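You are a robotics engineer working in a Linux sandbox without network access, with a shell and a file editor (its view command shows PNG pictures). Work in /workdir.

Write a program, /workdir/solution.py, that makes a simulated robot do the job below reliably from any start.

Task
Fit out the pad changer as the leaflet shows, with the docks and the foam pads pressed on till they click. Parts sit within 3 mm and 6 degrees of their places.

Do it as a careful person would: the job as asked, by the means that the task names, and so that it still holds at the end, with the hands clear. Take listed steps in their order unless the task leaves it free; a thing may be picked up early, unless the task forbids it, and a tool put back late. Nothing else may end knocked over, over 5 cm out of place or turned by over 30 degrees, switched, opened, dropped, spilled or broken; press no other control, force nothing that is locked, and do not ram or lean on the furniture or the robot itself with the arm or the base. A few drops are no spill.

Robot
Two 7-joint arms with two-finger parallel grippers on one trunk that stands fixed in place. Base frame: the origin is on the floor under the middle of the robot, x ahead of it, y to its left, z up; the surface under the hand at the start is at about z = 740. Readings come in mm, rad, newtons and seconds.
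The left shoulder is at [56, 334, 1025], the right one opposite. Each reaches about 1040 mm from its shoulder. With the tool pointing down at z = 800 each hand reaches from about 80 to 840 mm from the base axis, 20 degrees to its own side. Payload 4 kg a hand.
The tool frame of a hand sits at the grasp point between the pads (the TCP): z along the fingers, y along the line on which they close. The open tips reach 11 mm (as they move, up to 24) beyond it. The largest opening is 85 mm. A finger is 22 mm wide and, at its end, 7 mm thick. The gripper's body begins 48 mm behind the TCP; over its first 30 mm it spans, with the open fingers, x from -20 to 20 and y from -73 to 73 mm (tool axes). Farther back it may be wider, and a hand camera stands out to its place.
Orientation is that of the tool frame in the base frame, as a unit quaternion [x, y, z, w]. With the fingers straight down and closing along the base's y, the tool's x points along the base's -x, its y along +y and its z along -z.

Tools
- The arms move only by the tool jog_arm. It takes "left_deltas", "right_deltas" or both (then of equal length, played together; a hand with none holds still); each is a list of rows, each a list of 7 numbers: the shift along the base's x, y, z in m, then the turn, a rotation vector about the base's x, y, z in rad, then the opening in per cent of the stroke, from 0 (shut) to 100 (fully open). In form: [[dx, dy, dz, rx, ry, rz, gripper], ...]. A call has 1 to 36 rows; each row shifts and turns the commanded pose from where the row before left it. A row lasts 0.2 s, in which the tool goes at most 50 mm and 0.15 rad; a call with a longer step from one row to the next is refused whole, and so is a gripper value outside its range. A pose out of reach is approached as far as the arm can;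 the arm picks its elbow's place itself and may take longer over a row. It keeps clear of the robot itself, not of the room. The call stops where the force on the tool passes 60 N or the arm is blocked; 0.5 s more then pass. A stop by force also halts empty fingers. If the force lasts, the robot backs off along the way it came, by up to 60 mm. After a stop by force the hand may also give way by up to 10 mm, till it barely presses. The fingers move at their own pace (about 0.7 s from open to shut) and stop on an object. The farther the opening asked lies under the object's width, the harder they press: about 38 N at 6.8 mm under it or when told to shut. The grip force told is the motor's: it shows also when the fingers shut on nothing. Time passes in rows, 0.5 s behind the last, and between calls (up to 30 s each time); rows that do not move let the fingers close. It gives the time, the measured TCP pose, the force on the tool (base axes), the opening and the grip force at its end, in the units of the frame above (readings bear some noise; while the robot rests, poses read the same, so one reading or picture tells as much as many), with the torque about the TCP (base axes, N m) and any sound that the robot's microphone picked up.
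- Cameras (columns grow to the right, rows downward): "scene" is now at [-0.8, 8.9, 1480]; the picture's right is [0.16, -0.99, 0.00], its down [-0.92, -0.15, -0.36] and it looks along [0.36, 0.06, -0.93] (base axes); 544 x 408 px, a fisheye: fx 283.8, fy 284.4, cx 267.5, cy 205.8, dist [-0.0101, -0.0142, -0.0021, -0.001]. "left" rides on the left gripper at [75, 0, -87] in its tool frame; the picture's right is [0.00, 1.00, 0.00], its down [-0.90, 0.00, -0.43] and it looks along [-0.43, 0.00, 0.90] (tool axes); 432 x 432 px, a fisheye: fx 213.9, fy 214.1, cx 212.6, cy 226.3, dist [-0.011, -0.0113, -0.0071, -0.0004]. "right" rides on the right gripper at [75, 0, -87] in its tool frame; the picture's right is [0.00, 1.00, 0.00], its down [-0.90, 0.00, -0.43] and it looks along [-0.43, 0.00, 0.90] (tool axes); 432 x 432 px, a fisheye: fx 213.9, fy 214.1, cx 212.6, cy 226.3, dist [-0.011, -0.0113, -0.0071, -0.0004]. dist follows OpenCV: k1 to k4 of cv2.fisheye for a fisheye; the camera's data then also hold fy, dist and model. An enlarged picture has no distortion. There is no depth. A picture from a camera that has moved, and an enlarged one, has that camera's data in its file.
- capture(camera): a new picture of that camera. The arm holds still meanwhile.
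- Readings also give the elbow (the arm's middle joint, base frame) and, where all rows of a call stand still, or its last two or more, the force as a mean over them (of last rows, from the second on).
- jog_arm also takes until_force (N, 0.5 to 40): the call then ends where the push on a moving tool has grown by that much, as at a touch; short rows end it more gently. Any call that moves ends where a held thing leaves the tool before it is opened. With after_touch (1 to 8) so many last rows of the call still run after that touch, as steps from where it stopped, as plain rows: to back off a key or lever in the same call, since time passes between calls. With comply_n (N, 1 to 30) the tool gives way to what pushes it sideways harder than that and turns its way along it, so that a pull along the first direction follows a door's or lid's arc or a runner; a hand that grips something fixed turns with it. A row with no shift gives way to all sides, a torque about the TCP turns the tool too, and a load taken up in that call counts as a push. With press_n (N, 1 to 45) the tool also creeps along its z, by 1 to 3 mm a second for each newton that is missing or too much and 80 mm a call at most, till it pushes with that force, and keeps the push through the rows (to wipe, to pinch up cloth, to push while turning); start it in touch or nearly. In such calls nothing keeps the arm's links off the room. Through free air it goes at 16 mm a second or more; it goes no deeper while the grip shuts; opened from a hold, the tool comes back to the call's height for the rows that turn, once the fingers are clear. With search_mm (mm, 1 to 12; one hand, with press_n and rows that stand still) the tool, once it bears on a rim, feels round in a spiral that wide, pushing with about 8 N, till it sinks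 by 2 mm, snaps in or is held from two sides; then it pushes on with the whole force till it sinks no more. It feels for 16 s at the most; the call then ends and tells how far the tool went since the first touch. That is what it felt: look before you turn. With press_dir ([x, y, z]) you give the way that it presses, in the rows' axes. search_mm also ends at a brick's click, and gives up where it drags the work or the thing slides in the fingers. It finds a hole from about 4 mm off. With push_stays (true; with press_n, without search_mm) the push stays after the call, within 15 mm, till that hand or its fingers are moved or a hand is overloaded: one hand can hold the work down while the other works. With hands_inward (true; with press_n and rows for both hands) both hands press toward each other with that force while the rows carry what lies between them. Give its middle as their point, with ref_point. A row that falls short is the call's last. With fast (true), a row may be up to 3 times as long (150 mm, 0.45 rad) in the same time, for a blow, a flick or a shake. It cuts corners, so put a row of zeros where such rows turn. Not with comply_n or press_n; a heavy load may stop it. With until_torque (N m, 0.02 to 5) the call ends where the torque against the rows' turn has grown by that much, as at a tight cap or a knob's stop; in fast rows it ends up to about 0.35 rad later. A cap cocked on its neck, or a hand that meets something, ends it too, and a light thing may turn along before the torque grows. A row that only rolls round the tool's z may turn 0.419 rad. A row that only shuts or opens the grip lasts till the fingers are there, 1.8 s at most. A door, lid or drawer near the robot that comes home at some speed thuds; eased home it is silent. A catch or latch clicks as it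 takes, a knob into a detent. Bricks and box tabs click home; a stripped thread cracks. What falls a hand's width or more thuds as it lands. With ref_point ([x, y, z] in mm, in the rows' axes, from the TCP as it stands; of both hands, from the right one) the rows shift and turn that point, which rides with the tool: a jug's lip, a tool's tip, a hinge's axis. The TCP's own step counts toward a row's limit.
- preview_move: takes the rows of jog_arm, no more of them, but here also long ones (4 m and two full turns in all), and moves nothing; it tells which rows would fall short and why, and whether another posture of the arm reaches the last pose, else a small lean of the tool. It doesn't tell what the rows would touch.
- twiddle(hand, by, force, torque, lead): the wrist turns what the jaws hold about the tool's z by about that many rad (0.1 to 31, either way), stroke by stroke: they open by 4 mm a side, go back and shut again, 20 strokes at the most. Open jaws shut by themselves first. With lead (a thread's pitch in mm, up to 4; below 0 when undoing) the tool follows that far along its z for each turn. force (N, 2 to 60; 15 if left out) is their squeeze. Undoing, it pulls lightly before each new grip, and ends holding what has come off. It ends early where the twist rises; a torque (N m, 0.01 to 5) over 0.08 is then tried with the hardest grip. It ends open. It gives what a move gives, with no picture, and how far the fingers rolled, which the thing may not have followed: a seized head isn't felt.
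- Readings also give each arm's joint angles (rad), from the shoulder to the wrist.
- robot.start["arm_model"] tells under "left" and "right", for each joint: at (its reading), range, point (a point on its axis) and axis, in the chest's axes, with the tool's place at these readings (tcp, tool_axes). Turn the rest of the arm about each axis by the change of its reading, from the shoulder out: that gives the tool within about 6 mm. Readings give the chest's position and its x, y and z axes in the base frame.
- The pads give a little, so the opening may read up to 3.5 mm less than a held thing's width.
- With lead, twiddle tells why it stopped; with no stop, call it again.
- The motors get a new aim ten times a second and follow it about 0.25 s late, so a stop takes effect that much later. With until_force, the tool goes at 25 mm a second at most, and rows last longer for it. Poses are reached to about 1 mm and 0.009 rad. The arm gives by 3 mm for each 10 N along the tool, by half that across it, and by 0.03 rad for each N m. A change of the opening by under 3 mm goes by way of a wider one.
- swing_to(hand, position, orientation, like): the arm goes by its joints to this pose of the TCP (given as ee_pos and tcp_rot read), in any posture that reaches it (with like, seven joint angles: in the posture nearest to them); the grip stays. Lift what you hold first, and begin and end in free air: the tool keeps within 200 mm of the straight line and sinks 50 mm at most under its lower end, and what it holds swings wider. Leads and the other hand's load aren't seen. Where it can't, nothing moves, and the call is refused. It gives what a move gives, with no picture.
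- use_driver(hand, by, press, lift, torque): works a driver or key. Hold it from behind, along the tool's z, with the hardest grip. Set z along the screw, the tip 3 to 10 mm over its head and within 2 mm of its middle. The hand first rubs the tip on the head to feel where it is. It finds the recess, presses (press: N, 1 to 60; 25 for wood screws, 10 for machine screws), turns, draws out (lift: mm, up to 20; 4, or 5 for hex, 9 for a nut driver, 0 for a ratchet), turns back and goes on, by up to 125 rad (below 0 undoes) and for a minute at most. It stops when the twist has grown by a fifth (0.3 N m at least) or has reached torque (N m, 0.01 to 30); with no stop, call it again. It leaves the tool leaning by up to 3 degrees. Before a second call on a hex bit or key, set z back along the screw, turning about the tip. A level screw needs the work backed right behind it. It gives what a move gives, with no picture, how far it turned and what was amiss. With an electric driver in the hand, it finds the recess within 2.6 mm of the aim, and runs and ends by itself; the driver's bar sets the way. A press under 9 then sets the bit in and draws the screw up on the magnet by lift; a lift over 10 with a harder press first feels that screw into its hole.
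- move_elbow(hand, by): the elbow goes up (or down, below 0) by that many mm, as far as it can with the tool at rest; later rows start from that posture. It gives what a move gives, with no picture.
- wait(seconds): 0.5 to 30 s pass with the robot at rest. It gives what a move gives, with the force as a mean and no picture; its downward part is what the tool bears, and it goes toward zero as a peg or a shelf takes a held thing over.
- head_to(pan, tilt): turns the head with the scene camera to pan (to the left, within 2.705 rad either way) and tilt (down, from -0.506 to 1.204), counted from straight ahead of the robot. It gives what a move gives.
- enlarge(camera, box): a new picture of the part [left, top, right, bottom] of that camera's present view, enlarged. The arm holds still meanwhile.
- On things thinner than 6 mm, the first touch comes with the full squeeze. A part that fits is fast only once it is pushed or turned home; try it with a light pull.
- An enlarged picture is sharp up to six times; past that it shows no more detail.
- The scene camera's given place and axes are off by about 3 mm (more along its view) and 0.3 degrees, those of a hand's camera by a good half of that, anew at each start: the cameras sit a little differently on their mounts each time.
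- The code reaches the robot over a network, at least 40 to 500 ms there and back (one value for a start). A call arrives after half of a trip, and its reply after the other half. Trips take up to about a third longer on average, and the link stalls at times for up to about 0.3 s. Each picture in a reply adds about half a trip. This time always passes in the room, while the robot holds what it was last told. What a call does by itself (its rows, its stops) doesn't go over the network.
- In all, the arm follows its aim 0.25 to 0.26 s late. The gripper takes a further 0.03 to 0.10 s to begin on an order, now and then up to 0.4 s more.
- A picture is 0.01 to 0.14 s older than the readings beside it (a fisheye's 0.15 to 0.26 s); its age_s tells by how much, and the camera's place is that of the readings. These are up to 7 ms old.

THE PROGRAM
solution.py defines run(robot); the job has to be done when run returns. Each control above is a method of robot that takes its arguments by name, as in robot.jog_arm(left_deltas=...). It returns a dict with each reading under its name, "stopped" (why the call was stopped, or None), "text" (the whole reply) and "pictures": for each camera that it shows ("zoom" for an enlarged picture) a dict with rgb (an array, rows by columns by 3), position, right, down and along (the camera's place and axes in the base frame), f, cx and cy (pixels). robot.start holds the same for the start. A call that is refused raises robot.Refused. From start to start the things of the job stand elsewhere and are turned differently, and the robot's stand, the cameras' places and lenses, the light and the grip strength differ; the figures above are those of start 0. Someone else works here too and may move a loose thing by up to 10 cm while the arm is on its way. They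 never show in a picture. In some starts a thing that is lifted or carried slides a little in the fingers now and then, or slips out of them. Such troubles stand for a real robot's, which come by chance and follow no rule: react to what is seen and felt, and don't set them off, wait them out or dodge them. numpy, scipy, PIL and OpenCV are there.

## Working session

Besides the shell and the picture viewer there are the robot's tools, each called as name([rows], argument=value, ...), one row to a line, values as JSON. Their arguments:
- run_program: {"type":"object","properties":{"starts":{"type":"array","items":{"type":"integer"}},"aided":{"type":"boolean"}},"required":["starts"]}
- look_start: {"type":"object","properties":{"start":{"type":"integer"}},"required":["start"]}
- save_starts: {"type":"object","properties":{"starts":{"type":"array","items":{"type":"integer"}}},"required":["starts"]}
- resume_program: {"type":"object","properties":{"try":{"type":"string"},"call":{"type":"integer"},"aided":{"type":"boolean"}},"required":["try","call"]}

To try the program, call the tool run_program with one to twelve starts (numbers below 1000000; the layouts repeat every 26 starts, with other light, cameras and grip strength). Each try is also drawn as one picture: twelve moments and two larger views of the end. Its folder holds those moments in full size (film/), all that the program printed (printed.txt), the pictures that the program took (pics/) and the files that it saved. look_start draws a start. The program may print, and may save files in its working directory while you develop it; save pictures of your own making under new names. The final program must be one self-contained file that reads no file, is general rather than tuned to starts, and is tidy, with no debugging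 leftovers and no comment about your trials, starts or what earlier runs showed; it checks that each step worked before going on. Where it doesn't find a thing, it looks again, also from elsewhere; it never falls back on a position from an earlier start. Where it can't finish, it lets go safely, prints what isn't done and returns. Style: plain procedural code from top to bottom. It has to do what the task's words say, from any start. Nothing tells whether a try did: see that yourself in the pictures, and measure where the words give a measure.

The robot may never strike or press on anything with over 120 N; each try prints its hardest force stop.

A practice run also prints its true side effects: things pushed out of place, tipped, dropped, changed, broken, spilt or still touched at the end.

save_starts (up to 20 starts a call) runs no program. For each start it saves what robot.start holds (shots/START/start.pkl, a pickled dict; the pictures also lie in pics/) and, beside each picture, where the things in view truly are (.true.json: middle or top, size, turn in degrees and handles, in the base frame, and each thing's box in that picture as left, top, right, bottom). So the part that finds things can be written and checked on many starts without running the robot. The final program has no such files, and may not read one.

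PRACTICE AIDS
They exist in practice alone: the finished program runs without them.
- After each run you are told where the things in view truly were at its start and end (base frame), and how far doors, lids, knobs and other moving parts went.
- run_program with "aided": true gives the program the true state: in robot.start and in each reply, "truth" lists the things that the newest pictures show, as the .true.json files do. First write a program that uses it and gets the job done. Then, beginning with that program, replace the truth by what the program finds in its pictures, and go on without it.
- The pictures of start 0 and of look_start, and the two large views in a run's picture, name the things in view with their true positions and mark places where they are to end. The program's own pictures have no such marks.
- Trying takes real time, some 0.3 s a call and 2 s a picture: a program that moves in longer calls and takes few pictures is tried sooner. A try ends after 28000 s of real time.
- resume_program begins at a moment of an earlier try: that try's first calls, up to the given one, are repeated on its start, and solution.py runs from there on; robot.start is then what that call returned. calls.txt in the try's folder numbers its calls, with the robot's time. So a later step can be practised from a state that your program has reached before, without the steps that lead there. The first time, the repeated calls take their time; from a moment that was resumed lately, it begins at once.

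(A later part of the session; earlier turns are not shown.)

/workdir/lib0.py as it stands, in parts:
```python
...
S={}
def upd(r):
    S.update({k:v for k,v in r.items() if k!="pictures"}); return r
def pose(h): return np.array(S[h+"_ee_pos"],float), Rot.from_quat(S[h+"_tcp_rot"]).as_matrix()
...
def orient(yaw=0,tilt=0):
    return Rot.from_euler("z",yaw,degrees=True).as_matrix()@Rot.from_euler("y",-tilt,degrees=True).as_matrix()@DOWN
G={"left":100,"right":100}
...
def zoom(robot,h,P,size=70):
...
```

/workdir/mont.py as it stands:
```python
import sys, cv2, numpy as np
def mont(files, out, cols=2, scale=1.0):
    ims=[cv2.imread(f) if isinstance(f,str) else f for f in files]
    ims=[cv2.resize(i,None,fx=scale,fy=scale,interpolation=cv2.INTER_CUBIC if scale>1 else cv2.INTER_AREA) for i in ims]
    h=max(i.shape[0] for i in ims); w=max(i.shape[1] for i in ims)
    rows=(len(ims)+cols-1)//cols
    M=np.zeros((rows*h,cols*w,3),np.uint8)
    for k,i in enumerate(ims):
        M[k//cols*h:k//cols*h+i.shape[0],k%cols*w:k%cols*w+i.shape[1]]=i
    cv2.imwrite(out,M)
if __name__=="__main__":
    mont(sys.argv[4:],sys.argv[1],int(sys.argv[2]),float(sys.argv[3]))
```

run_program(starts=[0], aided=true)

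```text
start 0: the program ran to its end; ended at 40 s after 39 calls; force stops 0; side effects: none; picture: runs/004_start0/film.png
truly, at the start (base frame, mm): large backing plate middle [759.0, 402.0, 771.0], turned -41.0 degrees; small backing plate middle [786.0, 245.0, 754.0], turned -141.0 degrees; large backing plate middle [695.0, 145.0, 771.0], turned -153.0 degrees; small backing plate middle [698.0, 227.0, 771.0], turned -4.0 degrees; short dock middle [482.0, 168.0, 755.0], turned 6.0 degrees; blue spot pad middle [792.0, -334.0, 755.0], turned 65.0 degrees; tall dock middle [802.0, 309.0, 766.0], turned 135.0 degrees; purple spot pad middle [779.0, -194.0, 756.0], turned 98.0 degrees; short dock middle [510.0, 383.0, 765.0], turned 16.0 degrees; green spot pad middle [638.0, -306.0, 760.0], turned -71.0 degrees; tall dock middle [573.0, 331.0, 776.0], turned -3.0 degrees; red spot pad middle [629.0, -234.0, 760.0], turned -3.0 degrees; pad changer base middle [590.0, 55.0, 759.0], turned -90.0 degrees; pad changer kit board middle [635.0, 55.0, 756.0], turned -90.0 degrees
truly, at the end (base frame, mm): large backing plate middle [759.0, 402.0, 771.0], turned -41.0 degrees; small backing plate middle [786.0, 245.0, 754.0], turned -141.0 degrees; large backing plate middle [695.0, 145.0, 771.0], turned -153.0 degrees; small backing plate middle [698.0, 227.0, 771.0], turned -4.0 degrees; short dock middle [482.0, 168.0, 755.0], turned 6.0 degrees; blue spot pad middle [792.0, -334.0, 755.0], turned 65.0 degrees; tall dock middle [802.0, 309.0, 766.0], turned 135.0 degrees; purple spot pad middle [779.0, -194.0, 756.0], turned 98.0 degrees; short dock middle [510.0, 383.0, 765.0], turned 16.0 degrees; green spot pad middle [638.0, -306.0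, 760.0], turned -71.0 degrees; tall dock middle [573.0, 331.0, 776.0], turned -3.0 degrees; red spot pad middle [629.0, -234.0, 760.0], turned -3.0 degrees; pad changer base middle [590.0, 55.0, 759.0], turned -90.0 degrees; pad changer kit board middle [635.0, 55.0, 756.0], turned -90.0 degrees
 -0.524, 0.0] rad about the base axes)', 'truth': [{'name': 'large backing plate', 'centre': [759.0, 402.0, 771.0], 'size': [50.0, 50.0, 42.0], 'yaw': -41.0, 'tilt': 0, 'foot_top_z': [750.0, 792.0]}, {'name': 'small backing plate', 'centre': [786.0, 245.0, 754.0], 'size': [36.0, 36.0, 42.0], 'yaw': -141.0, 'tilt': 63, 'foot_top_z': [723.0, 785.0]}, {'name': 'large backing plate', 'centre': [695.0, 145.0, 771.0], 'size': [50.0, 50.0, 42.0], 'yaw': -153.0, 'tilt': 0, 'foot_top_z': [750.0, 792.0]}, {'name': 'small backing plate', 'centre': [698.0, 227.0, 771.0], 'size': [36.0, 36.0, 42.0], 'yaw': -4.0, 'tilt': 0, 'foot_top_z': [750.0, 792.0]}, {'name': 'short dock', 'centre': [482.0, 168.0, 755.0], 'size': [28.0, 28.0, 30.0], 'yaw': 6.0, 'tilt': 0, 'foot_top_z': [740.0, 770.0]}, {'name': 'blue spot pad', 'centre': [792.0, -334.0, 755.0], 'size': [54.0, 54.0, 20.0], 'yaw': 65.0, 'tilt': 11, 'foot_top_z': [739.0, 771.0]}, {'name': 'tall dock', 'centre': [802.0, 309.0, 766.0], 'size': [28.0, 28.0, 52.0], 'yaw': 135.0, 'tilt': 0, 'foot_top_z': [740.0, 792.0]}, {'name': 'purple spot pad', 'centre': [779.0, -194.0, 756.0], 'size': [40.0, 40.0, 20.0], 'yaw': 98.0, 'tilt': 19, 'foot_top_z': [739.0, 773.0]}, {'name': 'short dock', 'centre': [510.0, 383.0, 765.0], 'size': [28.0, 28.0, 30.0], 'yaw': 16.0, 'tilt': 0, 'foot_top_z': [750.0, 780.0]}, {'name': 'green spot pad', 'centre': [638.0, -306.0, 760.0], 'size': [54.0, 54.0, 20.0], 'yaw': -71.0, 'tilt': 0, 'foot_top_z': [750.0, 770.0]}, {'name':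 'tall dock', 'centre': [573.0, 331.0, 776.0], 'size': [28.0, 28.0, 52.0], 'yaw': -3.0, 'tilt': 0, 'foot_top_z': [750.0, 802.0]}, {'name': 'red spot pad', 'centre': [629.0, -234.0, 760.0], 'size': [40.0, 40.0, 20.0], 'yaw': -3.0, 'tilt': 0, 'foot_top_z': [750.0, 770.0]}, {'name': 'pad changer leaflet', 'centre': [906.0, 55.0, 873.0], 'size': [420.0, 193.0, 265.0], 'yaw': -90.0, 'tilt': 0, 'foot_top_z': [740.0, 1005.0]}, {'name': 'pad changer kit board', 'centre': [635.0, 55.0, 756.0], 'size': [780.0, 260.0, 32.0], 'yaw': -90.0, 'tilt': 0, 'foot_top_z': [740.0, 772.0]}, {'name': 'pad changer base', 'centre': [590.0, 55.0, 759.0], 'size': [270.0, 80.0, 18.0], 'yaw': -90.0, 'tilt': 0, 'foot_top_z': [750.0, 768.0]}], 'pictures': {}}
move left [450 200 900] err [-1.5 -1.2 -0.9] [-0.002 -0.006  0.004] None F [-0.2, 0.6, -0.2] gap 85.3 0.0 t 37.9 []
move left [450 200 900] err [0.6 0.8 0.3] [-0.002  0.004 -0.006] None F [0.4, 0.1, -0.5] gap 0.1 30.9 t 39.2 []
taken
41.078967809677124
```

```bash
cd /workdir; cut -c1-330 runs/004_start0/printed.txt | grep -v "^left_\|^right_\|^chest"; P=runs/004_start0/pics; ls $P/*.png; python3 mont.py v/a.png 4 1 $(ls $P/*.png | grep -v 000_)
```

```text
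move left [482. 168. 880.] err [-0.5  0.1  0.1] [0.    0.    0.002] None F [0.5, 0.0, -0.6] gap 85.3 0.1 t 1.8 []
move left [482. 168. 830.] err [ 0.6 -0.9 -0.9] [0.    0.    0.002] None F [0.2, 0.0, 0.5] gap 85.3 0.0 t 2.8 []
4.33 times; it has an f, cx and cy of its own 3.184297561645508
move left [482. 168. 880.] err [0.5 0.5 1.8] [-0.002 -0.004 -0.004] None F [0.8, -0.4, -0.2] gap 85.3 0.2 t 4.2 []
move left [573. 331. 880.] err [-0.2  0.2 -0.5] [-0.004  0.006 -0.004] None F [-0.1, -0.7, 0.7] gap 85.3 0.1 t 5.9 []
move left [573. 331. 830.] err [ 0.1 -0.6 -1.4] [ 0.004 -0.004  0.008] None F [0.6, 0.2, 0.1] gap 85.3 0.0 t 6.9 []
3.79 times; it has an f, cx and cy of its own 7.547239303588867
move left [573. 331. 880.] err [-0.8  1.2  0.6] [ 0.     0.002 -0.004] None F [0.3, 0.6, -0.9] gap 85.3 0.1 t 8.1 []
move left [695. 145. 880.] err [-0.1  0.3 -0.5] [ 0.002  0.006 -0.004] None F [0.0, 1.0, -0.4] gap 85.3 0.1 t 10.0 []
move left [695. 145. 830.] err [ 0.4 -0.4  0.5] [-0.004 -0.006  0.004] None F [0.1, -0.7, 0.2] gap 85.3 0.1 t 11.1 []
3.97 times; it has an f, cx and cy of its own 11.7750723361969
move left [695. 145. 880.] err [0.7 0.2 0.5] [ 0.004 -0.004  0.004] None F [0.0, 0.2, -0.4] gap 85.3 0.1 t 12.3 []
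move left [698. 227. 880.] err [-0.3 -1.1 -0.8] [-0.006  0.006 -0.008] None F [0.1, -0.1, 0.3] gap 85.3 0.1 t 13.5 []
move left [698. 227. 830.] err [-0.2  0.2 -0.8] [0.006 0.006 0.004] None F [-0.2, -1.0, 0.5] gap 85.3 0.1 t 14.6 []
3.92 times; it has an f, cx and cy of its own 15.075932025909424
move left [698. 227. 880.] err [-0.4  0.1  0.2] [-0.002 -0.008  0.004] None F [-0.3, -0.4, -0.2] gap 85.3 0.0 t 16.1 []
move right [ 638. -306.  880.] err [ 0.6  0.3 -0.7] [0.004 0.004 0.002] None F [-1.0, 0.2, 0.2] gap 85.1 0.0 t 17.9 []
move right [ 638. -306.  830.] err [-0.1 -1.1  0.4] [0.    0.002 0.002] None F [0.0, 0.9, -0.2] gap 85.1 0.1 t 18.9 []
4.25 times; it has an f, cx and cy of its own 19.476318836212158
move right [ 638. -306.  880.] err [0.2 0.5 2.3] [-0.008 -0.01  -0.006] None F [-0.3, -0.2, 0.2] gap 85.1 0.0 t 20.2 []
move right [ 629. -234.  880.] err [-0.2  0.6 -1.3] [-0.004  0.002 -0.002] None F [0.3, 0.1, 0.1] gap 85.1 0.0 t 21.2 []
move right [ 629. -234.  830.] err [ 0.2 -0.1 -0.2] [ 0.008  0.002 -0.002] None F [-0.1, -0.5, 0.6] gap 85.1 0.1 t 22.2 []
4.25 times; it has an f, cx and cy of its own 22.670010328292847
move right [ 629. -234.  880.] err [-0.2 -0.9  0.5] [0.    0.002 0.   ] None F [-0.6, -0.3, -0.1] gap 85.1 0.2 t 23.6 []
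4.25 times; it has an f, cx and cy of its own
move right [ 500 -300 1000] err [-0.6  0.3 -1.2] [ 0.    -0.004  0.   ] None F [0.0, 0.6, 0.2] gap 85.1 0.1 t 25.6 []
move left [590  87 880] err [ 1.4  1.  -0.4] [ 0.     0.    -0.004] None F [-0.4, -0.2, 0.2] gap 85.3 0.1 t 27.4 []
move left [590  87 830] err [-0.7 -0.6  0.4] [ 0.     0.    -0.004] None F [0.1, 0.2, 0.4] gap 85.3 0.2 t 28.5 []
time: 28.5
left joints allow a turn about the tool's z of: [1.047, -6.283]
head pan, tilt: [0.159, 1.201]
move left [590  87 900] err [ 0.5  0.7 -1. ] [-0.002  0.    -0.002] None F [-0.2, 1.0, 0.5] gap 85.3 0.1 t 30.6 []
move left [750 245 880] err [-1.3 -1.3  1.2] [0.0012 0.0012 0.0062] None F [-0.6, 0.3, 0.5] gap 85.3 0.1 t 33.2 []
move left [750 300 880] err [ 1.8  0.8 -0.1] [ 0.0022  0.0012 -0.0017] None F [-0.6, -0.5, 0.2] gap 85.3 0.1 t 35.2 []
{'stopped': None, 'text': 'left hand would fall short: row 1 (row 1: joint 4, 7 at its end (1 is at the shoulder); short by 93.0 mm and 0.0 rad; no clear posture reaches the last pose from here; it does with the tool turned by [0.0, -0.524, 0.0] rad about the base axes)', 'left hand would fall short': 'row 1 (row 1: joint 4, 7 a
move left [450 200 900] err [-1.5 -1.2 -0.9] [-0.002 -0.006  0.004] None F [-0.2, 0.6, -0.2] gap 85.3 0.0 t 37.9 []
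move left [450 200 900] err [0.6 0.8 0.3] [-0.002  0.004 -0.006] None F [0.4, 0.1, -0.5] gap 0.1 30.9 t 39.2 []
taken
41.078967809677124
runs/004_start0/pics/000_left.png
runs/004_start0/pics/000_right.png
runs/004_start0/pics/000_scene.png
runs/004_start0/pics/003_zoom.png
runs/004_start0/pics/008_zoom.png
runs/004_start0/pics/013_zoom.png
runs/004_start0/pics/017_zoom.png
runs/004_start0/pics/022_zoom.png
runs/004_start0/pics/026_zoom.png
runs/004_start0/pics/029_right.png
runs/004_start0/pics/033_zoom.png
runs/004_start0/pics/034_left.png
runs/004_start0/pics/038_zoom.png
runs/004_start0/pics/041_zoom.png
runs/004_start0/pics/045_left.png
```

View /workdir/v/a.png

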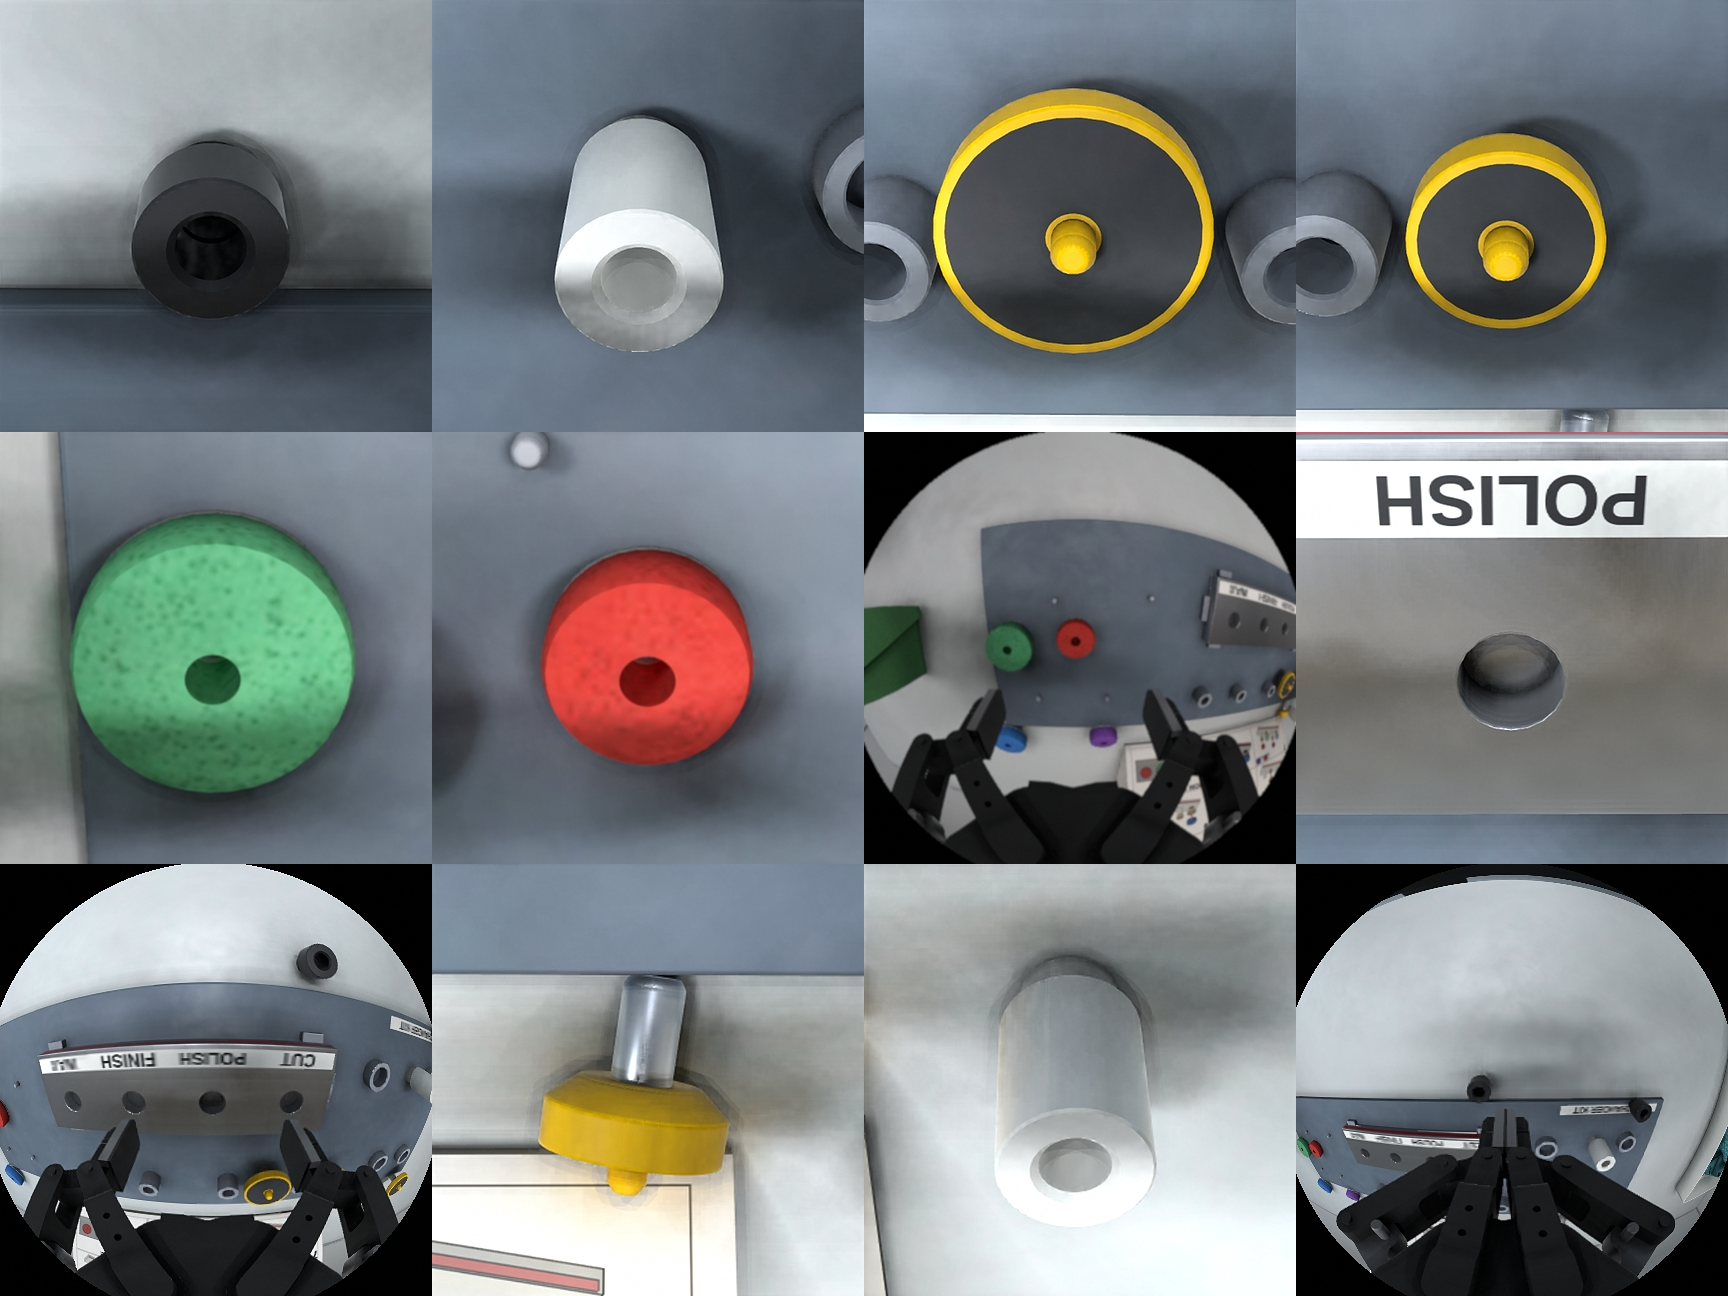

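```bash
cd /workdir; cat > dev.py <<'EOF'
import json, cv2, numpy as np
def load(f):
    f=f[:-4] if f.endswith(".png") else f
    p=json.load(open(f+".json"))
    p={k:(np.array(v) if isinstance(v,list) else v) for k,v in p.items()}
    p["rgb"]=cv2.imread(f+".png")[...,::-1].copy()
    return p
def hit(p,u,v,z):
    x,y=(u-p["cx"])/p["f"],(v-p["cy"])/p.get("fy",p["f"])
    if "dist" in p:
        x,y=cv2.fisheye.undistortPoints(np.array([[[x,y]]],float),np.eye(3),p["dist"])[0,0]
    d=x*p["right"]+y*p["down"]+p["along"]
    return p["position"]+d*(z-p["position"][2])/d[2]
def proj(p,P):
    d=np.asarray(P,float)-p["position"];x,y,z=d@p["right"],d@p["down"],d@p["along"]
    if "dist" in p:
        r=np.hypot(x,y)+1e-9;t=np.arctan2(r,z);k=p["dist"];s=t*(1+k[0]*t**2+k[1]*t**4+k[2]*t**6+k[3]*t**8)/r
    else: s=1/z
    return np.stack([p["cx"]+p["f"]*x*s,p["cy"]+p.get("fy",p["f"])*y*s],-1)
def ortho(p,x0,x1,y0,y1,z,res=1.0):
    X,Y=np.meshgrid(np.arange(x1,x0,-res),np.arange(y1,y0,-res),indexing="ij")
    uv=proj(p,np.stack([X,Y,X*0+z],-1)).astype(np.float32)
    return cv2.remap(p["rgb"],uv[...,0],uv[...,1],cv2.INTER_LINEAR)
EOF
python3 -c "
from dev import *
p=load('runs/004_start0/pics/033_zoom'); print({k:v for k,v in p.items() if k!='rgb'})
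for u,v in ((162,249),(269,249),(216,201),(216,297),(216,382),(216,106),(216,28)): print(hit(p,u,v,768).round(1))
p=load('runs/004_start0/pics/034_left')
for u,v in ((72,237),(133,238),(211,238),(291,238)): print(hit(p,u,v,768).round(1))
"; grep "joints allow" runs/004_start0/printed.txt | head -3; grep -B3 -A25 "^time: 28.5" runs/004_start0/printed.txt | cut -c1-200
```

```text
{'position': array([514.2,  86.5, 918.1]), 'right': array([ 2.6e-03,  1.0e+00, -5.0e-04]), 'down': array([ 0.9029, -0.0022,  0.4299]), 'along': array([ 0.4299, -0.0015, -0.9029]), 'f': 867.0, 'cx': 214.2, 'cy': 195.3, 'age_s': 0.186}
[597.4  75.9 768. ]
[597.4  97.  768. ]
[586.9  86.6 768. ]
[608.5  86.6 768. ]
[629.8  86.5 768. ]
[567.6  86.6 768. ]
[553.1  86.7 768. ]
[596.6 -47.3 768. ]
[596.3  19.4 768. ]
[596.  85. 768.]
[596.6 152.  768. ]
left joints allow a turn about the tool's z of: [1.047, -6.283]
move right [ 500 -300 1000] err [-0.6  0.3 -1.2] [ 0.    -0.004  0.   ] None F [0.0, 0.6, 0.2] gap 85.1 0.1 t 25.6 []
move left [590  87 880] err [ 1.4  1.  -0.4] [ 0.     0.    -0.004] None F [-0.4, -0.2, 0.2] gap 85.3 0.1 t 27.4 []
move left [590  87 830] err [-0.7 -0.6  0.4] [ 0.     0.    -0.004] None F [0.1, 0.2, 0.4] gap 85.3 0.2 t 28.5 []
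time: 28.5
left_ee_pos: [589.3, 86.4, 830.4]
left_tcp_rot: [0.002, 1.0, 0.0, 0.0]
left_wrist_force: [0.1, 0.2, 0.4]
left_wrist_torque: [0.03, 0.0, 0.0]
left_finger_gap: 85.3
left_grasp_force: 0.2
left_joint angles: [0.021, 1.038, -0.913, 1.251, 0.81, 1.222, 2.197]
left_elbow: [419.7, 331.4, 1242.7]
right_ee_pos: [499.0, -299.9, 999.0]
right_tcp_rot: [0.0, 1.0, 0.0, 0.001]
right_wrist_force: [0.0, -0.1, 1.2]
right_wrist_torque: [-0.01, 0.02, -0.01]
right_finger_gap: 85.1
right_grasp_force: 0.0
right_joint angles: [-0.426, 0.452, -0.735, 1.56, 0.314, 1.25, 2.784]
right_elbow: [221.4, -410.1, 1403.6]
left joints allow a turn about the tool's z of: [1.047, -6.283]
chest position: [-0.2, -0.0, 1024.8]
chest axes: [[1.0, 0.0, 0.0001], [0.0, 1.0, 0.0], [-0.0001, 0.0, 1.0]]
head pan, tilt: [0.159, 1.201]
move left [590  87 900] err [ 0.5  0.7 -1. ] [-0.002  0.    -0.002] None F [-0.2, 1.0, 0.5] gap 85.3 0.1 t 30.6 []
move left [750 245 880] err [-1.3 -1.3  1.2] [0.0012 0.0012 0.0062] None F [-0.6, 0.3, 0.5] gap 85.3 0.1 t 33.2 []
move left [750 300 880] err [ 1.8  0.8 -0.1] [ 0.0022  0.0012 -0.0017] None F [-0.6, -0.5, 0.2] gap 85.3 0.1 t 35.2 []
{'stopped': None, 'text': 'left hand would fall short: row 1 (row 1: joint 4, 7 at its end (1 is at the shoulder); short by 93.0 mm and 0.0 rad; no clear posture reaches the last pose from here; it do
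move left [450 200 900] err [-1.5 -1.2 -0.9] [-0.002 -0.006  0.004] None F [-0.2, 0.6, -0.2] gap 85.3 0.0 t 37.9 []
```

```bash
cd /workdir; cat > lib1.py <<'EOF'
CMD={}
def say(tag,r,h):
    extra=[l for l in r["text"].split("\n") if not l.startswith(("left_","right_","chest","head pan","time:")) and "joints allow" not in l]
    print(tag,"pos",S[h+"_ee_pos"],"rot",S[h+"_tcp_rot"],"F",S[h+"_wrist_force"],"T",S[h+"_wrist_torque"],"gap",S[h+"_finger_gap"],S[h+"_grasp_force"],"t",S["time"],r["stopped"],extra)
def mv(robot,h,p=None,R=None,g=None,step=40,rel=None,**kw):
    p0,R0=CMD.get(h) or pose(h)
    if rel is not None: p=p0+np.array(rel)
    if p is None: p=p0
    if R is None: R=R0
    if g is not None: G[h]=g
    p=np.array(p,float)
    d=p-p0; w=Rot.from_matrix(R@R0.T).as_rotvec()
    n=int(max(1,np.ceil(np.linalg.norm(d)/step),np.ceil(np.linalg.norm(w)/0.14)))
    rows=[[*(d/n/1000),*(w/n),G[h]]]*n
    for i in range(0,n,36):
        r=upd(robot.jog_arm(**{h+"_deltas":rows[i:i+36]},**kw))
    CMD[h]=(p,R) if not r["stopped"] else None
    p1,R1=pose(h)
    say("mv %s err %s %s"%(np.round(p,1),np.round(p1-p,1),np.round(Rot.from_matrix(R1@R.T).as_rotvec(),3)),r,h)
    return r
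def still(robot,h,n=3,**kw):
    r=upd(robot.jog_arm(**{h+"_deltas":[[0,0,0,0,0,0,G[h]]]*n},**kw))
    if kw: CMD[h]=None
    say("still %s"%kw,r,h); return r
EOF
cat lib0.py lib1.py - > solution.py <<'EOF'
def run(robot):
    upd(robot.start)
    h="left"
    Rs=Rot.from_euler("x",64.5,degrees=True).as_matrix()@orient(90,0)
    R=orient(90,0)
    def side():
        mv(robot,h,[450,60,900],R)
        p,_=pose(h)
        zoom(robot,h,p+[0,0,-25],90)
        zoom(robot,"scene2",None) if False else None
        zoom(robot,"right",p+[0,0,-25],90)
    mv(robot,"right",[450,-150,960],orient(90,0))
    mv(robot,"right",[450,-90,900],orient(90,45))
    for (P,ztcp,w,hole,zseat) in (([482,168],777,28,154,795),([573,331],806,28,88,814),([695,145],793,50,154,812),([698,227],795,36,88,836)):
        mv(robot,h,[*P,870],R,g=(w+16)/85*100) if w==28 and hole==154 else mv(robot,h,[*P,880],R,g=(w+16)/85*100)
        mv(robot,h,[*P,ztcp],R,step=20)
        mv(robot,h,g=0)
        mv(robot,h,[*P,880],R)
        side()
        mv(robot,h,[596,hole,880],R)
        mv(robot,h,[596,hole,zseat+28],R)
        zoom(robot,h,[596,hole,zseat-20],90)
        for i in range(16):
            r=mv(robot,h,rel=[0,0,-2 if i>4 else -4])
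            if abs(S[h+"_wrist_force"][2])>30 or r["stopped"]: break
        zoom(robot,h,[596,hole,zseat-20],90)
        mv(robot,h,g=(w+16)/85*100)
        mv(robot,h,[596,hole,880],R)
EOF
```

```text
(no output)
```

run_program(starts=[0], aided=true)

```text
start 0: the program ran to its end; ended at 115 s after 118 calls; force stops 0; side effects: none; picture: runs/005_start0/film.png
truly, at the start (base frame, mm): large backing plate middle [759.0, 402.0, 771.0], turned -41.0 degrees; small backing plate middle [786.0, 245.0, 754.0], turned -141.0 degrees; large backing plate middle [695.0, 145.0, 771.0], turned -153.0 degrees; small backing plate middle [698.0, 227.0, 771.0], turned -4.0 degrees; short dock middle [482.0, 168.0, 755.0], turned 6.0 degrees; blue spot pad middle [792.0, -334.0, 755.0], turned 65.0 degrees; tall dock middle [802.0, 309.0, 766.0], turned 135.0 degrees; purple spot pad middle [779.0, -194.0, 756.0], turned 98.0 degrees; short dock middle [510.0, 383.0, 765.0], turned 16.0 degrees; green spot pad middle [638.0, -306.0, 760.0], turned -71.0 degrees; tall dock middle [573.0, 331.0, 776.0], turned -3.0 degrees; red spot pad middle [629.0, -234.0, 760.0], turned -3.0 degrees; pad changer base middle [590.0, 55.0, 759.0], turned -90.0 degrees; pad changer kit board middle [635.0, 55.0, 756.0], turned -90.0 degrees
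truly, at the end (base frame, mm): large backing plate middle [759.0, 402.0, 771.0], turned -41.0 degrees; small backing plate middle [786.0, 245.0, 754.0], turned -141.0 degrees; large backing plate middle [597.0, 154.0, 787.0], turned -153.0 degrees; small backing plate middle [597.0, 88.0, 809.0], turned -4.0 degrees; short dock middle [598.0, 154.0, 771.0], turned 7.0 degrees; blue spot pad middle [792.0, -334.0, 755.0], turned 65.0 degrees; tall dock middle [802.0, 309.0, 766.0], turned 135.0 degrees; purple spot pad middle [779.0, -194.0, 756.0], turned 98.0 degrees; short dock middle [510.0, 383.0, 765.0], turned 16.0 degrees; green spot pad middle [638.0, -306.0, 760.0], turned -71.0 degrees; tall dock middle [598.0, 88.0, 782.0], turned -3.0 degrees; red spot pad middle [629.0, -234.0, 760.0], turned -3.0 degrees; pad changer base middle [590.0, 55.0, 759.0], turned -90.0 degrees; pad changer kit board middle [635.0, 55.0, 756.0], turned -90.0 degrees; pad changer leaflet middle [906.0, 55.0, 873.0], turned -90.0 degrees
 102.7 None []
mv [596.  88. 842.] err [0.9 0.3 0.9] [-0.006 -0.003  0.003] pos [596.9, 88.3, 842.9] rot [0.708, -0.706, 0.003, 0.001] F [2.3, 0.7, 0.4] T [0.0, -0.1, 0.01] gap 35.9 38.4 t 103.5 None []
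mv [596.  88. 840.] err [0.9 0.2 1. ] [-0.006 -0.003  0.003] pos [596.9, 88.2, 841.0] rot [0.708, -0.706, 0.003, 0.001] F [3.8, -0.5, 1.2] T [-0.01, -0.12, -0.01] gap 35.9 38.0 t 104.4 None []
mv [596.  88. 838.] err [0.7 0.3 1.4] [-0.006 -0.003  0.003] pos [596.7, 88.3, 839.4] rot [0.708, -0.706, 0.003, 0.001] F [3.6, 0.0, -0.3] T [-0.06, -0.08, 0.03] gap 35.9 38.1 t 105.2 None []
mv [596.  88. 836.] err [0.8 0.1 1.5] [-0.006 -0.003  0.003] pos [596.8, 88.1, 837.5] rot [0.708, -0.706, 0.003, 0.001] F [3.2, -0.4, 0.9] T [-0.03, -0.08, 0.01] gap 35.9 37.7 t 106.1 None []
mv [596.  88. 834.] err [0.8 0.5 1. ] [-0.006 -0.003  0.003] pos [596.8, 88.5, 835.0] rot [0.708, -0.706, 0.003, 0.001] F [3.2, -1.3, 0.3] T [0.01, -0.06, 0.01] gap 35.9 38.0 t 106.9 None []
mv [596.  88. 832.] err [0.8 0.5 2.5] [-0.008 -0.006  0.001] pos [596.8, 88.5, 834.5] rot [0.708, -0.707, 0.005, 0.001] F [4.5, 0.5, 2.3] T [-0.03, -0.03, 0.0] gap 35.9 37.5 t 107.8 None []
mv [596.  88. 830.] err [0.8 0.5 4.5] [-0.006 -0.006  0.003] pos [596.8, 88.5, 834.5] rot [0.708, -0.706, 0.004, 0.0] F [3.1, 0.8, 6.3] T [0.03, -0.04, 0.01] gap 35.9 37.9 t 108.6 None []
mv [596.  88. 828.] err [0.8 0.5 6.5] [-0.006 -0.006  0.003] pos [596.8, 88.5, 834.5] rot [0.708, -0.706, 0.004, 0.0] F [2.1, 1.2, 8.1] T [0.02, 0.04, -0.02] gap 35.9 38.1 t 109.4 None []
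mv [596.  88. 826.] err [0.8 0.4 8.5] [-0.006 -0.006  0.003] pos [596.8, 88.4, 834.5] rot [0.708, -0.706, 0.004, 0.0] F [0.2, 1.9, 11.5] T [0.04, 0.03, 0.01] gap 35.9 37.6 t 110.2 None []
mv [596.  88. 824.] err [ 1.2  0.2 10. ] [-0.006 -0.006  0.003] pos [597.2, 88.2, 834.0] rot [0.708, -0.706, 0.004, 0.0] F [-0.4, 2.3, 16.0] T [0.08, 0.15, -0.02] gap 35.9 37.4 t 111.1 None []
mv [596.  88. 822.] err [ 1.3  0.1 12. ] [-0.006 -0.006  0.003] pos [597.3, 88.1, 834.0] rot [0.708, -0.706, 0.004, 0.0] F [-1.1, 3.1, 17.1] T [0.05, 0.15, -0.02] gap 35.9 37.9 t 111.9 None []
mv [596.  88. 822.] err [ 1.7  0.2 11.8] [-0.006 -0.006  0.003] pos [597.7, 88.2, 833.8] rot [0.708, -0.706, 0.004, 0.0] F [-0.1, -0.1, -0.9] T [-0.01, 0.02, -0.01] gap 52.2 0.0 t 113.6 None []
mv [596.  88. 880.] err [-0.8 -0.5 -0.1] [-0.004 -0.001  0.003] pos [595.2, 87.5, 879.9] rot [0.708, -0.706, 0.002, 0.001] F [0.1, -1.1, -0.1] T [-0.04, -0.03, 0.01] gap 52.2 0.1 t 114.6 None []
```

```bash
cd /workdir; sed -e 's/rot \[[^]]*\]//' -e 's/err \[[^]]*\] \[[^]]*\]//' runs/005_start0/printed.txt | head -88 | cut -c1-170; P=runs/005_start0/pics; python3 mont.py v/a.png 4 1 $(ls $P/*.png | grep -v 000_)
```

```text
mv [ 450. -150.  960.]  pos [451.4, -149.9, 961.2]  F [-0.5, 0.4, 0.6] T [0.0, 0.02, 0.01] gap 85.1 0.0 t 3.1 None ['right hand out of reach, approached as far as the arm
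mv [450. -90. 900.]  pos [449.9, -109.8, 919.5]  F [-0.6, 0.0, 0.5] T [-0.01, 0.03, -0.02] gap 85.1 0.0 t 4.7 None ['right hand out of reach, approached as far as the arm
mv [482. 168. 870.]  pos [482.0, 168.6, 870.1]  F [-1.0, 0.2, 0.2] T [0.02, 0.02, 0.04] gap 44.4 0.0 t 7.8 None []
mv [482. 168. 777.]  pos [481.5, 167.7, 777.0]  F [0.1, -0.7, 0.7] T [-0.01, -0.01, -0.02] gap 44.4 0.0 t 9.5 None []
mv [482. 168. 777.]  pos [481.5, 167.9, 777.3]  F [0.3, 0.2, -0.4] T [0.0, 0.01, 0.03] gap 27.5 37.5 t 10.5 None []
mv [482. 168. 880.]  pos [481.0, 169.5, 881.3]  F [-0.6, -0.5, -0.4] T [0.01, 0.01, 0.02] gap 27.5 37.5 t 11.7 None []
mv [450.  60. 900.]  pos [449.6, 61.5, 900.6]  F [1.0, 0.1, -1.2] T [-0.01, 0.02, 0.03] gap 27.5 37.7 t 13.0 None []
mv [596. 154. 880.]  pos [596.5, 153.9, 880.8]  F [0.2, 0.5, -0.4] T [0.05, 0.03, 0.02] gap 27.5 38.0 t 15.1 None []
mv [596. 154. 823.]  pos [597.2, 154.4, 823.5]  F [0.2, 0.3, -1.0] T [0.04, 0.06, 0.02] gap 27.5 38.4 t 16.1 None []
mv [596. 154. 819.]  pos [596.6, 154.2, 819.7]  F [0.1, 0.3, -1.0] T [0.04, -0.04, -0.01] gap 27.5 38.0 t 17.2 None []
mv [596. 154. 815.]  pos [595.7, 154.2, 814.8]  F [0.5, -1.5, 0.2] T [0.0, -0.03, 0.03] gap 27.5 37.3 t 18.0 None []
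mv [596. 154. 811.]  pos [596.2, 154.0, 810.4]  F [-0.1, -0.3, -0.6] T [-0.01, -0.01, 0.01] gap 27.5 38.1 t 18.9 None []
mv [596. 154. 807.]  pos [596.1, 154.0, 807.3]  F [-0.1, -0.2, 0.0] T [-0.01, 0.01, 0.04] gap 27.5 37.7 t 19.7 None []
mv [596. 154. 803.]  pos [596.6, 154.2, 804.3]  F [2.5, 0.1, 1.5] T [-0.01, -0.08, 0.01] gap 27.5 37.6 t 20.6 None []
mv [596. 154. 801.]  pos [596.7, 154.1, 804.0]  F [2.3, 1.0, 2.2] T [0.0, -0.02, 0.0] gap 27.5 37.5 t 21.4 None []
mv [596. 154. 799.]  pos [597.3, 154.0, 800.7]  F [3.9, 0.4, 1.3] T [0.0, -0.11, -0.04] gap 27.5 38.1 t 22.2 None []
mv [596. 154. 797.]  pos [597.1, 153.8, 797.9]  F [1.9, 1.2, 0.3] T [0.05, -0.08, 0.02] gap 27.5 37.3 t 23.0 None []
mv [596. 154. 795.]  pos [597.2, 154.1, 796.7]  F [2.3, -0.6, 0.6] T [-0.03, -0.08, 0.05] gap 27.5 38.2 t 23.9 None []
mv [596. 154. 793.]  pos [597.2, 153.9, 794.4]  F [3.2, -0.8, 2.6] T [0.05, -0.09, -0.03] gap 27.5 37.7 t 24.7 None []
mv [596. 154. 791.]  pos [597.8, 153.8, 793.5]  F [3.0, -0.3, 4.0] T [0.0, -0.04, -0.01] gap 27.5 37.7 t 25.6 None ['heard: snap']
mv [596. 154. 789.]  pos [597.7, 153.9, 793.5]  F [3.7, -0.7, 5.5] T [-0.02, 0.07, -0.02] gap 27.5 37.7 t 26.5 None []
mv [596. 154. 787.]  pos [597.7, 153.9, 793.5]  F [3.0, 0.1, 9.9] T [-0.04, 0.15, -0.07] gap 27.5 37.8 t 27.3 None []
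mv [596. 154. 785.]  pos [597.7, 153.9, 793.5]  F [1.3, 1.1, 12.4] T [-0.03, 0.19, -0.07] gap 27.5 37.7 t 28.1 None []
mv [596. 154. 783.]  pos [597.7, 153.9, 793.5]  F [-0.5, 2.4, 17.0] T [-0.03, 0.11, -0.01] gap 27.5 37.7 t 28.9 None []
mv [596. 154. 781.]  pos [597.7, 153.9, 793.5]  F [-1.5, 2.0, 19.7] T [0.0, 0.17, -0.07] gap 27.5 37.5 t 29.8 None []
mv [596. 154. 781.]  pos [597.6, 153.9, 793.3]  F [0.4, 0.1, 0.4] T [0.01, 0.0, 0.02] gap 44.4 0.0 t 31.9 None []
mv [596. 154. 880.]  pos [595.5, 154.4, 880.4]  F [0.9, -0.3, -0.3] T [0.03, 0.0, -0.01] gap 44.4 0.0 t 33.3 None []
mv [573. 331. 880.]  pos [573.0, 331.6, 880.1]  F [0.8, -0.7, 0.0] T [0.02, 0.04, 0.01] gap 44.4 0.0 t 34.9 None []
mv [573. 331. 806.]  pos [573.3, 330.9, 806.1]  F [0.2, 0.2, 0.5] T [0.03, 0.01, 0.0] gap 44.4 0.0 t 36.4 None []
mv [573. 331. 806.]  pos [573.3, 331.1, 806.6]  F [-0.4, 0.3, 0.2] T [-0.02, 0.0, 0.03] gap 27.9 37.8 t 37.6 None []
mv [573. 331. 880.]  pos [573.1, 331.4, 880.4]  F [0.2, 0.4, -0.8] T [-0.03, 0.03, -0.01] gap 27.9 37.9 t 38.7 None []
mv [450.  60. 900.]  pos [448.9, 60.0, 900.8]  F [0.0, -0.1, 0.4] T [-0.01, 0.02, 0.0] gap 27.9 37.8 t 40.9 None []
mv [596.  88. 880.]  pos [595.7, 87.7, 880.5]  F [0.1, 0.6, -0.6] T [0.06, -0.03, 0.01] gap 27.9 37.7 t 42.7 None []
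mv [596.  88. 842.]  pos [595.2, 87.6, 842.1]  F [-0.2, -0.5, -0.8] T [0.03, -0.02, -0.01] gap 27.9 38.0 t 43.6 None []
mv [596.  88. 838.]  pos [595.5, 88.2, 837.9]  F [0.1, 0.0, 0.1] T [0.02, 0.05, -0.01] gap 27.9 38.2 t 44.7 None []
mv [596.  88. 834.]  pos [595.5, 88.0, 834.0]  F [0.3, -0.7, 0.0] T [0.04, 0.0, 0.03] gap 27.9 37.3 t 45.5 None []
mv [596.  88. 830.]  pos [594.9, 87.5, 829.8]  F [-0.6, -0.4, -0.9] T [-0.02, 0.0, -0.01] gap 27.9 37.4 t 46.4 None []
mv [596.  88. 826.]  pos [595.4, 87.7, 825.9]  F [-0.4, -0.7, -1.1] T [0.04, 0.05, -0.01] gap 27.9 38.2 t 47.2 None []
mv [596.  88. 822.]  pos [595.4, 87.7, 824.3]  F [-0.6, 0.0, 2.0] T [0.02, 0.03, -0.02] gap 27.9 37.9 t 48.0 None []
mv [596.  88. 820.]  pos [595.5, 87.6, 824.2]  F [-1.7, 0.9, 6.4] T [0.05, 0.17, -0.01] gap 27.9 37.7 t 48.9 None []
mv [596.  88. 818.]  pos [595.7, 87.6, 824.2]  F [-1.4, 0.2, 9.2] T [0.02, 0.18, 0.01] gap 27.9 38.1 t 49.7 None []
mv [596.  88. 816.]  pos [596.3, 87.4, 824.0]  F [-3.3, 2.6, 13.3] T [0.14, 0.29, -0.02] gap 27.9 37.9 t 50.6 None []
mv [596.  88. 814.]  pos [596.3, 87.4, 824.0]  F [-2.4, 0.6, 14.6] T [0.04, 0.27, -0.03] gap 27.9 37.9 t 51.4 None []
mv [596.  88. 812.]  pos [596.6, 87.2, 823.9]  F [-3.3, 1.5, 18.1] T [0.07, 0.32, -0.02] gap 27.9 37.6 t 52.2 None []
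mv [596.  88. 810.]  pos [597.7, 88.3, 812.3]  F [2.7, 0.0, 2.6] T [0.03, -0.13, 0.03] gap 27.9 37.6 t 53.0 None ['heard: snap']
mv [596.  88. 808.]  pos [597.7, 88.3, 812.3]  F [-0.1, 0.9, 6.1] T [0.01, -0.08, 0.01] gap 27.9 38.3 t 53.9 None []
mv [596.  88. 806.]  pos [597.7, 88.3, 812.3]  F [0.2, 2.2, 8.6] T [0.02, -0.02, 0.05] gap 27.9 37.7 t 54.7 None []
mv [596.  88. 804.]  pos [597.7, 88.3, 812.3]  F [-0.6, 2.9, 11.6] T [0.05, 0.04, 0.02] gap 27.9 37.3 t 55.6 None []
mv [596.  88. 802.]  pos [597.7, 88.3, 812.3]  F [-1.6, 3.6, 15.8] T [0.06, 0.05, 0.04] gap 27.9 38.1 t 56.4 None []
mv [596.  88. 800.]  pos [597.7, 88.3, 812.3]  F [-3.3, 3.8, 18.9] T [0.06, 0.09, 0.06] gap 27.9 38.1 t 57.3 None []
mv [596.  88. 800.]  pos [597.6, 88.3, 812.3]  F [-0.1, -0.6, 0.7] T [-0.02, 0.01, -0.01] gap 43.5 0.0 t 58.9 None []
mv [596.  88. 880.]  pos [595.1, 88.4, 880.5]  F [-0.5, -0.5, -0.5] T [-0.01, -0.01, 0.04] gap 43.5 0.1 t 59.9 None []
mv [695. 145. 880.]  pos [695.0, 146.0, 880.8]  F [0.6, 0.4, 0.1] T [0.0, 0.01, 0.0] gap 65.6 0.0 t 61.5 None []
mv [695. 145. 793.]  pos [694.4, 145.1, 793.8]  F [0.2, -0.3, 0.6] T [-0.06, -0.01, -0.02] gap 65.6 0.1 t 63.1 None []
mv [695. 145. 793.]  pos [694.1, 145.2, 793.9]  F [1.2, 0.5, 0.6] T [0.0, -0.02, 0.0] gap 49.3 37.2 t 64.8 None []
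mv [695. 145. 880.]  pos [695.0, 144.4, 879.6]  F [-0.4, -0.6, -0.2] T [0.01, 0.0, 0.0] gap 49.3 38.2 t 66.0 None []
mv [450.  60. 900.]  pos [450.0, 60.2, 900.6]  F [-0.2, -0.3, 0.8] T [-0.05, 0.0, -0.01] gap 49.3 37.2 t 68.1 None []
mv [596. 154. 880.]  pos [596.5, 154.0, 880.1]  F [0.5, 0.2, -0.1] T [0.02, 0.0, -0.01] gap 49.3 37.7 t 70.1 None []
mv [596. 154. 840.]  pos [595.6, 154.0, 840.0]  F [-0.5, -0.2, -0.2] T [-0.03, 0.02, -0.01] gap 49.3 37.5 t 71.0 None []
mv [596. 154. 836.]  pos [595.7, 154.1, 836.3]  F [-0.8, 0.6, -0.2] T [-0.01, 0.02, -0.03] gap 49.3 37.6 t 72.1 None []
mv [596. 154. 832.]  pos [595.2, 154.1, 832.4]  F [0.3, 0.6, -0.1] T [0.01, -0.02, 0.01] gap 49.3 37.3 t 72.9 None []
mv [596. 154. 828.]  pos [595.6, 154.1, 828.9]  F [0.4, 0.3, -1.0] T [0.03, -0.02, -0.02] gap 49.3 37.2 t 73.7 None []
mv [596. 154. 824.]  pos [597.2, 154.2, 825.3]  F [2.2, -0.7, 1.4] T [0.01, -0.07, -0.04] gap 49.3 37.7 t 74.5 None []
mv [596. 154. 820.]  pos [597.3, 154.0, 821.6]  F [2.9, 1.1, 0.4] T [0.01, -0.14, 0.01] gap 49.3 38.0 t 75.4 None []
mv [596. 154. 818.]  pos [597.1, 154.1, 819.2]  F [2.4, 0.7, 1.7] T [0.01, -0.13, -0.01] gap 49.3 38.1 t 76.2 None []
mv [596. 154. 816.]  pos [597.6, 154.1, 816.8]  F [3.0, 0.3, -0.2] T [0.02, -0.1, -0.04] gap 49.3 37.3 t 77.0 None []
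mv [596. 154. 814.]  pos [597.3, 154.1, 815.7]  F [3.7, 0.2, 0.1] T [0.02, -0.16, -0.01] gap 49.3 37.5 t 77.9 None []
mv [596. 154. 812.]  pos [597.0, 154.2, 812.9]  F [2.2, 0.2, 1.3] T [-0.01, -0.1, 0.04] gap 49.3 38.2 t 78.7 None []
mv [596. 154. 810.]  pos [597.2, 154.0, 810.9]  F [3.1, 0.2, 0.8] T [0.02, -0.11, 0.0] gap 49.3 37.4 t 79.5 None []
mv [596. 154. 808.]  pos [596.9, 154.0, 809.9]  F [3.4, 1.0, 2.3] T [0.03, -0.13, 0.03] gap 49.3 37.6 t 80.4 None []
mv [596. 154. 806.]  pos [597.0, 154.0, 809.9]  F [1.2, 0.8, 5.0] T [0.02, -0.1, 0.01] gap 49.3 37.8 t 81.2 None []
mv [596. 154. 804.]  pos [597.0, 154.0, 809.9]  F [0.7, 1.8, 8.4] T [0.08, -0.08, 0.01] gap 49.3 37.4 t 82.0 None []
mv [596. 154. 802.]  pos [597.0, 154.0, 809.9]  F [-0.4, 0.1, 11.0] T [0.08, -0.05, 0.01] gap 49.3 37.8 t 82.9 None []
mv [596. 154. 800.]  pos [597.0, 153.9, 809.9]  F [-3.1, 0.8, 15.3] T [0.04, -0.06, 0.02] gap 49.3 37.7 t 83.7 None []
mv [596. 154. 798.]  pos [597.0, 153.9, 809.8]  F [-2.9, 0.7, 18.2] T [0.04, 0.04, 0.01] gap 49.3 38.1 t 84.6 None []
mv [596. 154. 798.]  pos [596.8, 153.9, 809.8]  F [0.2, 0.6, 0.0] T [0.04, -0.02, 0.02] gap 66.1 0.1 t 86.7 None []
mv [596. 154. 880.]  pos [595.2, 153.8, 880.5]  F [-0.4, 0.0, -0.3] T [0.02, -0.01, -0.02] gap 66.1 0.2 t 87.9 None []
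mv [698. 227. 880.]  pos [696.2, 227.1, 879.9]  F [-0.8, -0.7, -0.6] T [0.01, 0.0, 0.0] gap 51.7 0.0 t 89.3 None []
mv [698. 227. 795.]  pos [697.9, 227.2, 796.3]  F [-0.5, 0.2, 0.1] T [-0.01, -0.02, -0.02] gap 51.7 0.0 t 90.9 None []
mv [698. 227. 795.]  pos [697.8, 227.2, 796.4]  F [-0.6, -0.1, 0.7] T [0.0, 0.04, 0.01] gap 35.9 38.2 t 92.0 None []
mv [698. 227. 880.]  pos [697.2, 226.9, 881.0]  F [0.2, 0.5, -0.4] T [-0.02, 0.0, 0.02] gap 35.9 37.8 t 93.3 None []
mv [450.  60. 900.]  pos [449.9, 60.1, 900.9]  F [0.0, -0.6, -0.3] T [-0.01, 0.02, -0.03] gap 35.9 37.4 t 95.5 None []
mv [596.  88. 880.]  pos [596.5, 89.1, 881.7]  F [0.2, -0.5, -1.2] T [0.02, -0.02, 0.0] gap 35.9 37.5 t 97.3 None []
mv [596.  88. 864.]  pos [596.6, 88.9, 866.1]  F [-0.2, -0.6, -0.1] T [0.03, 0.0, 0.0] gap 35.9 37.8 t 98.2 None []
mv [596.  88. 860.]  pos [595.3, 88.7, 861.1]  F [-0.6, -0.4, -0.7] T [0.03, 0.03, 0.03] gap 35.9 38.3 t 99.3 None []
mv [596.  88. 856.]  pos [595.6, 88.4, 856.8]  F [-0.2, -0.4, -0.1] T [-0.02, -0.02, 0.01] gap 35.9 38.0 t 100.2 None []
mv [596.  88. 852.]  pos [595.9, 88.5, 852.9]  F [0.4, 0.2, 0.2] T [0.04, 0.0, -0.04] gap 35.9 38.3 t 101.0 None []
mv [596.  88. 848.]  pos [596.7, 88.3, 849.7]  F [2.3, -0.6, 0.7] T [-0.01, -0.14, -0.03] gap 35.9 37.8 t 101.8 None []
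```

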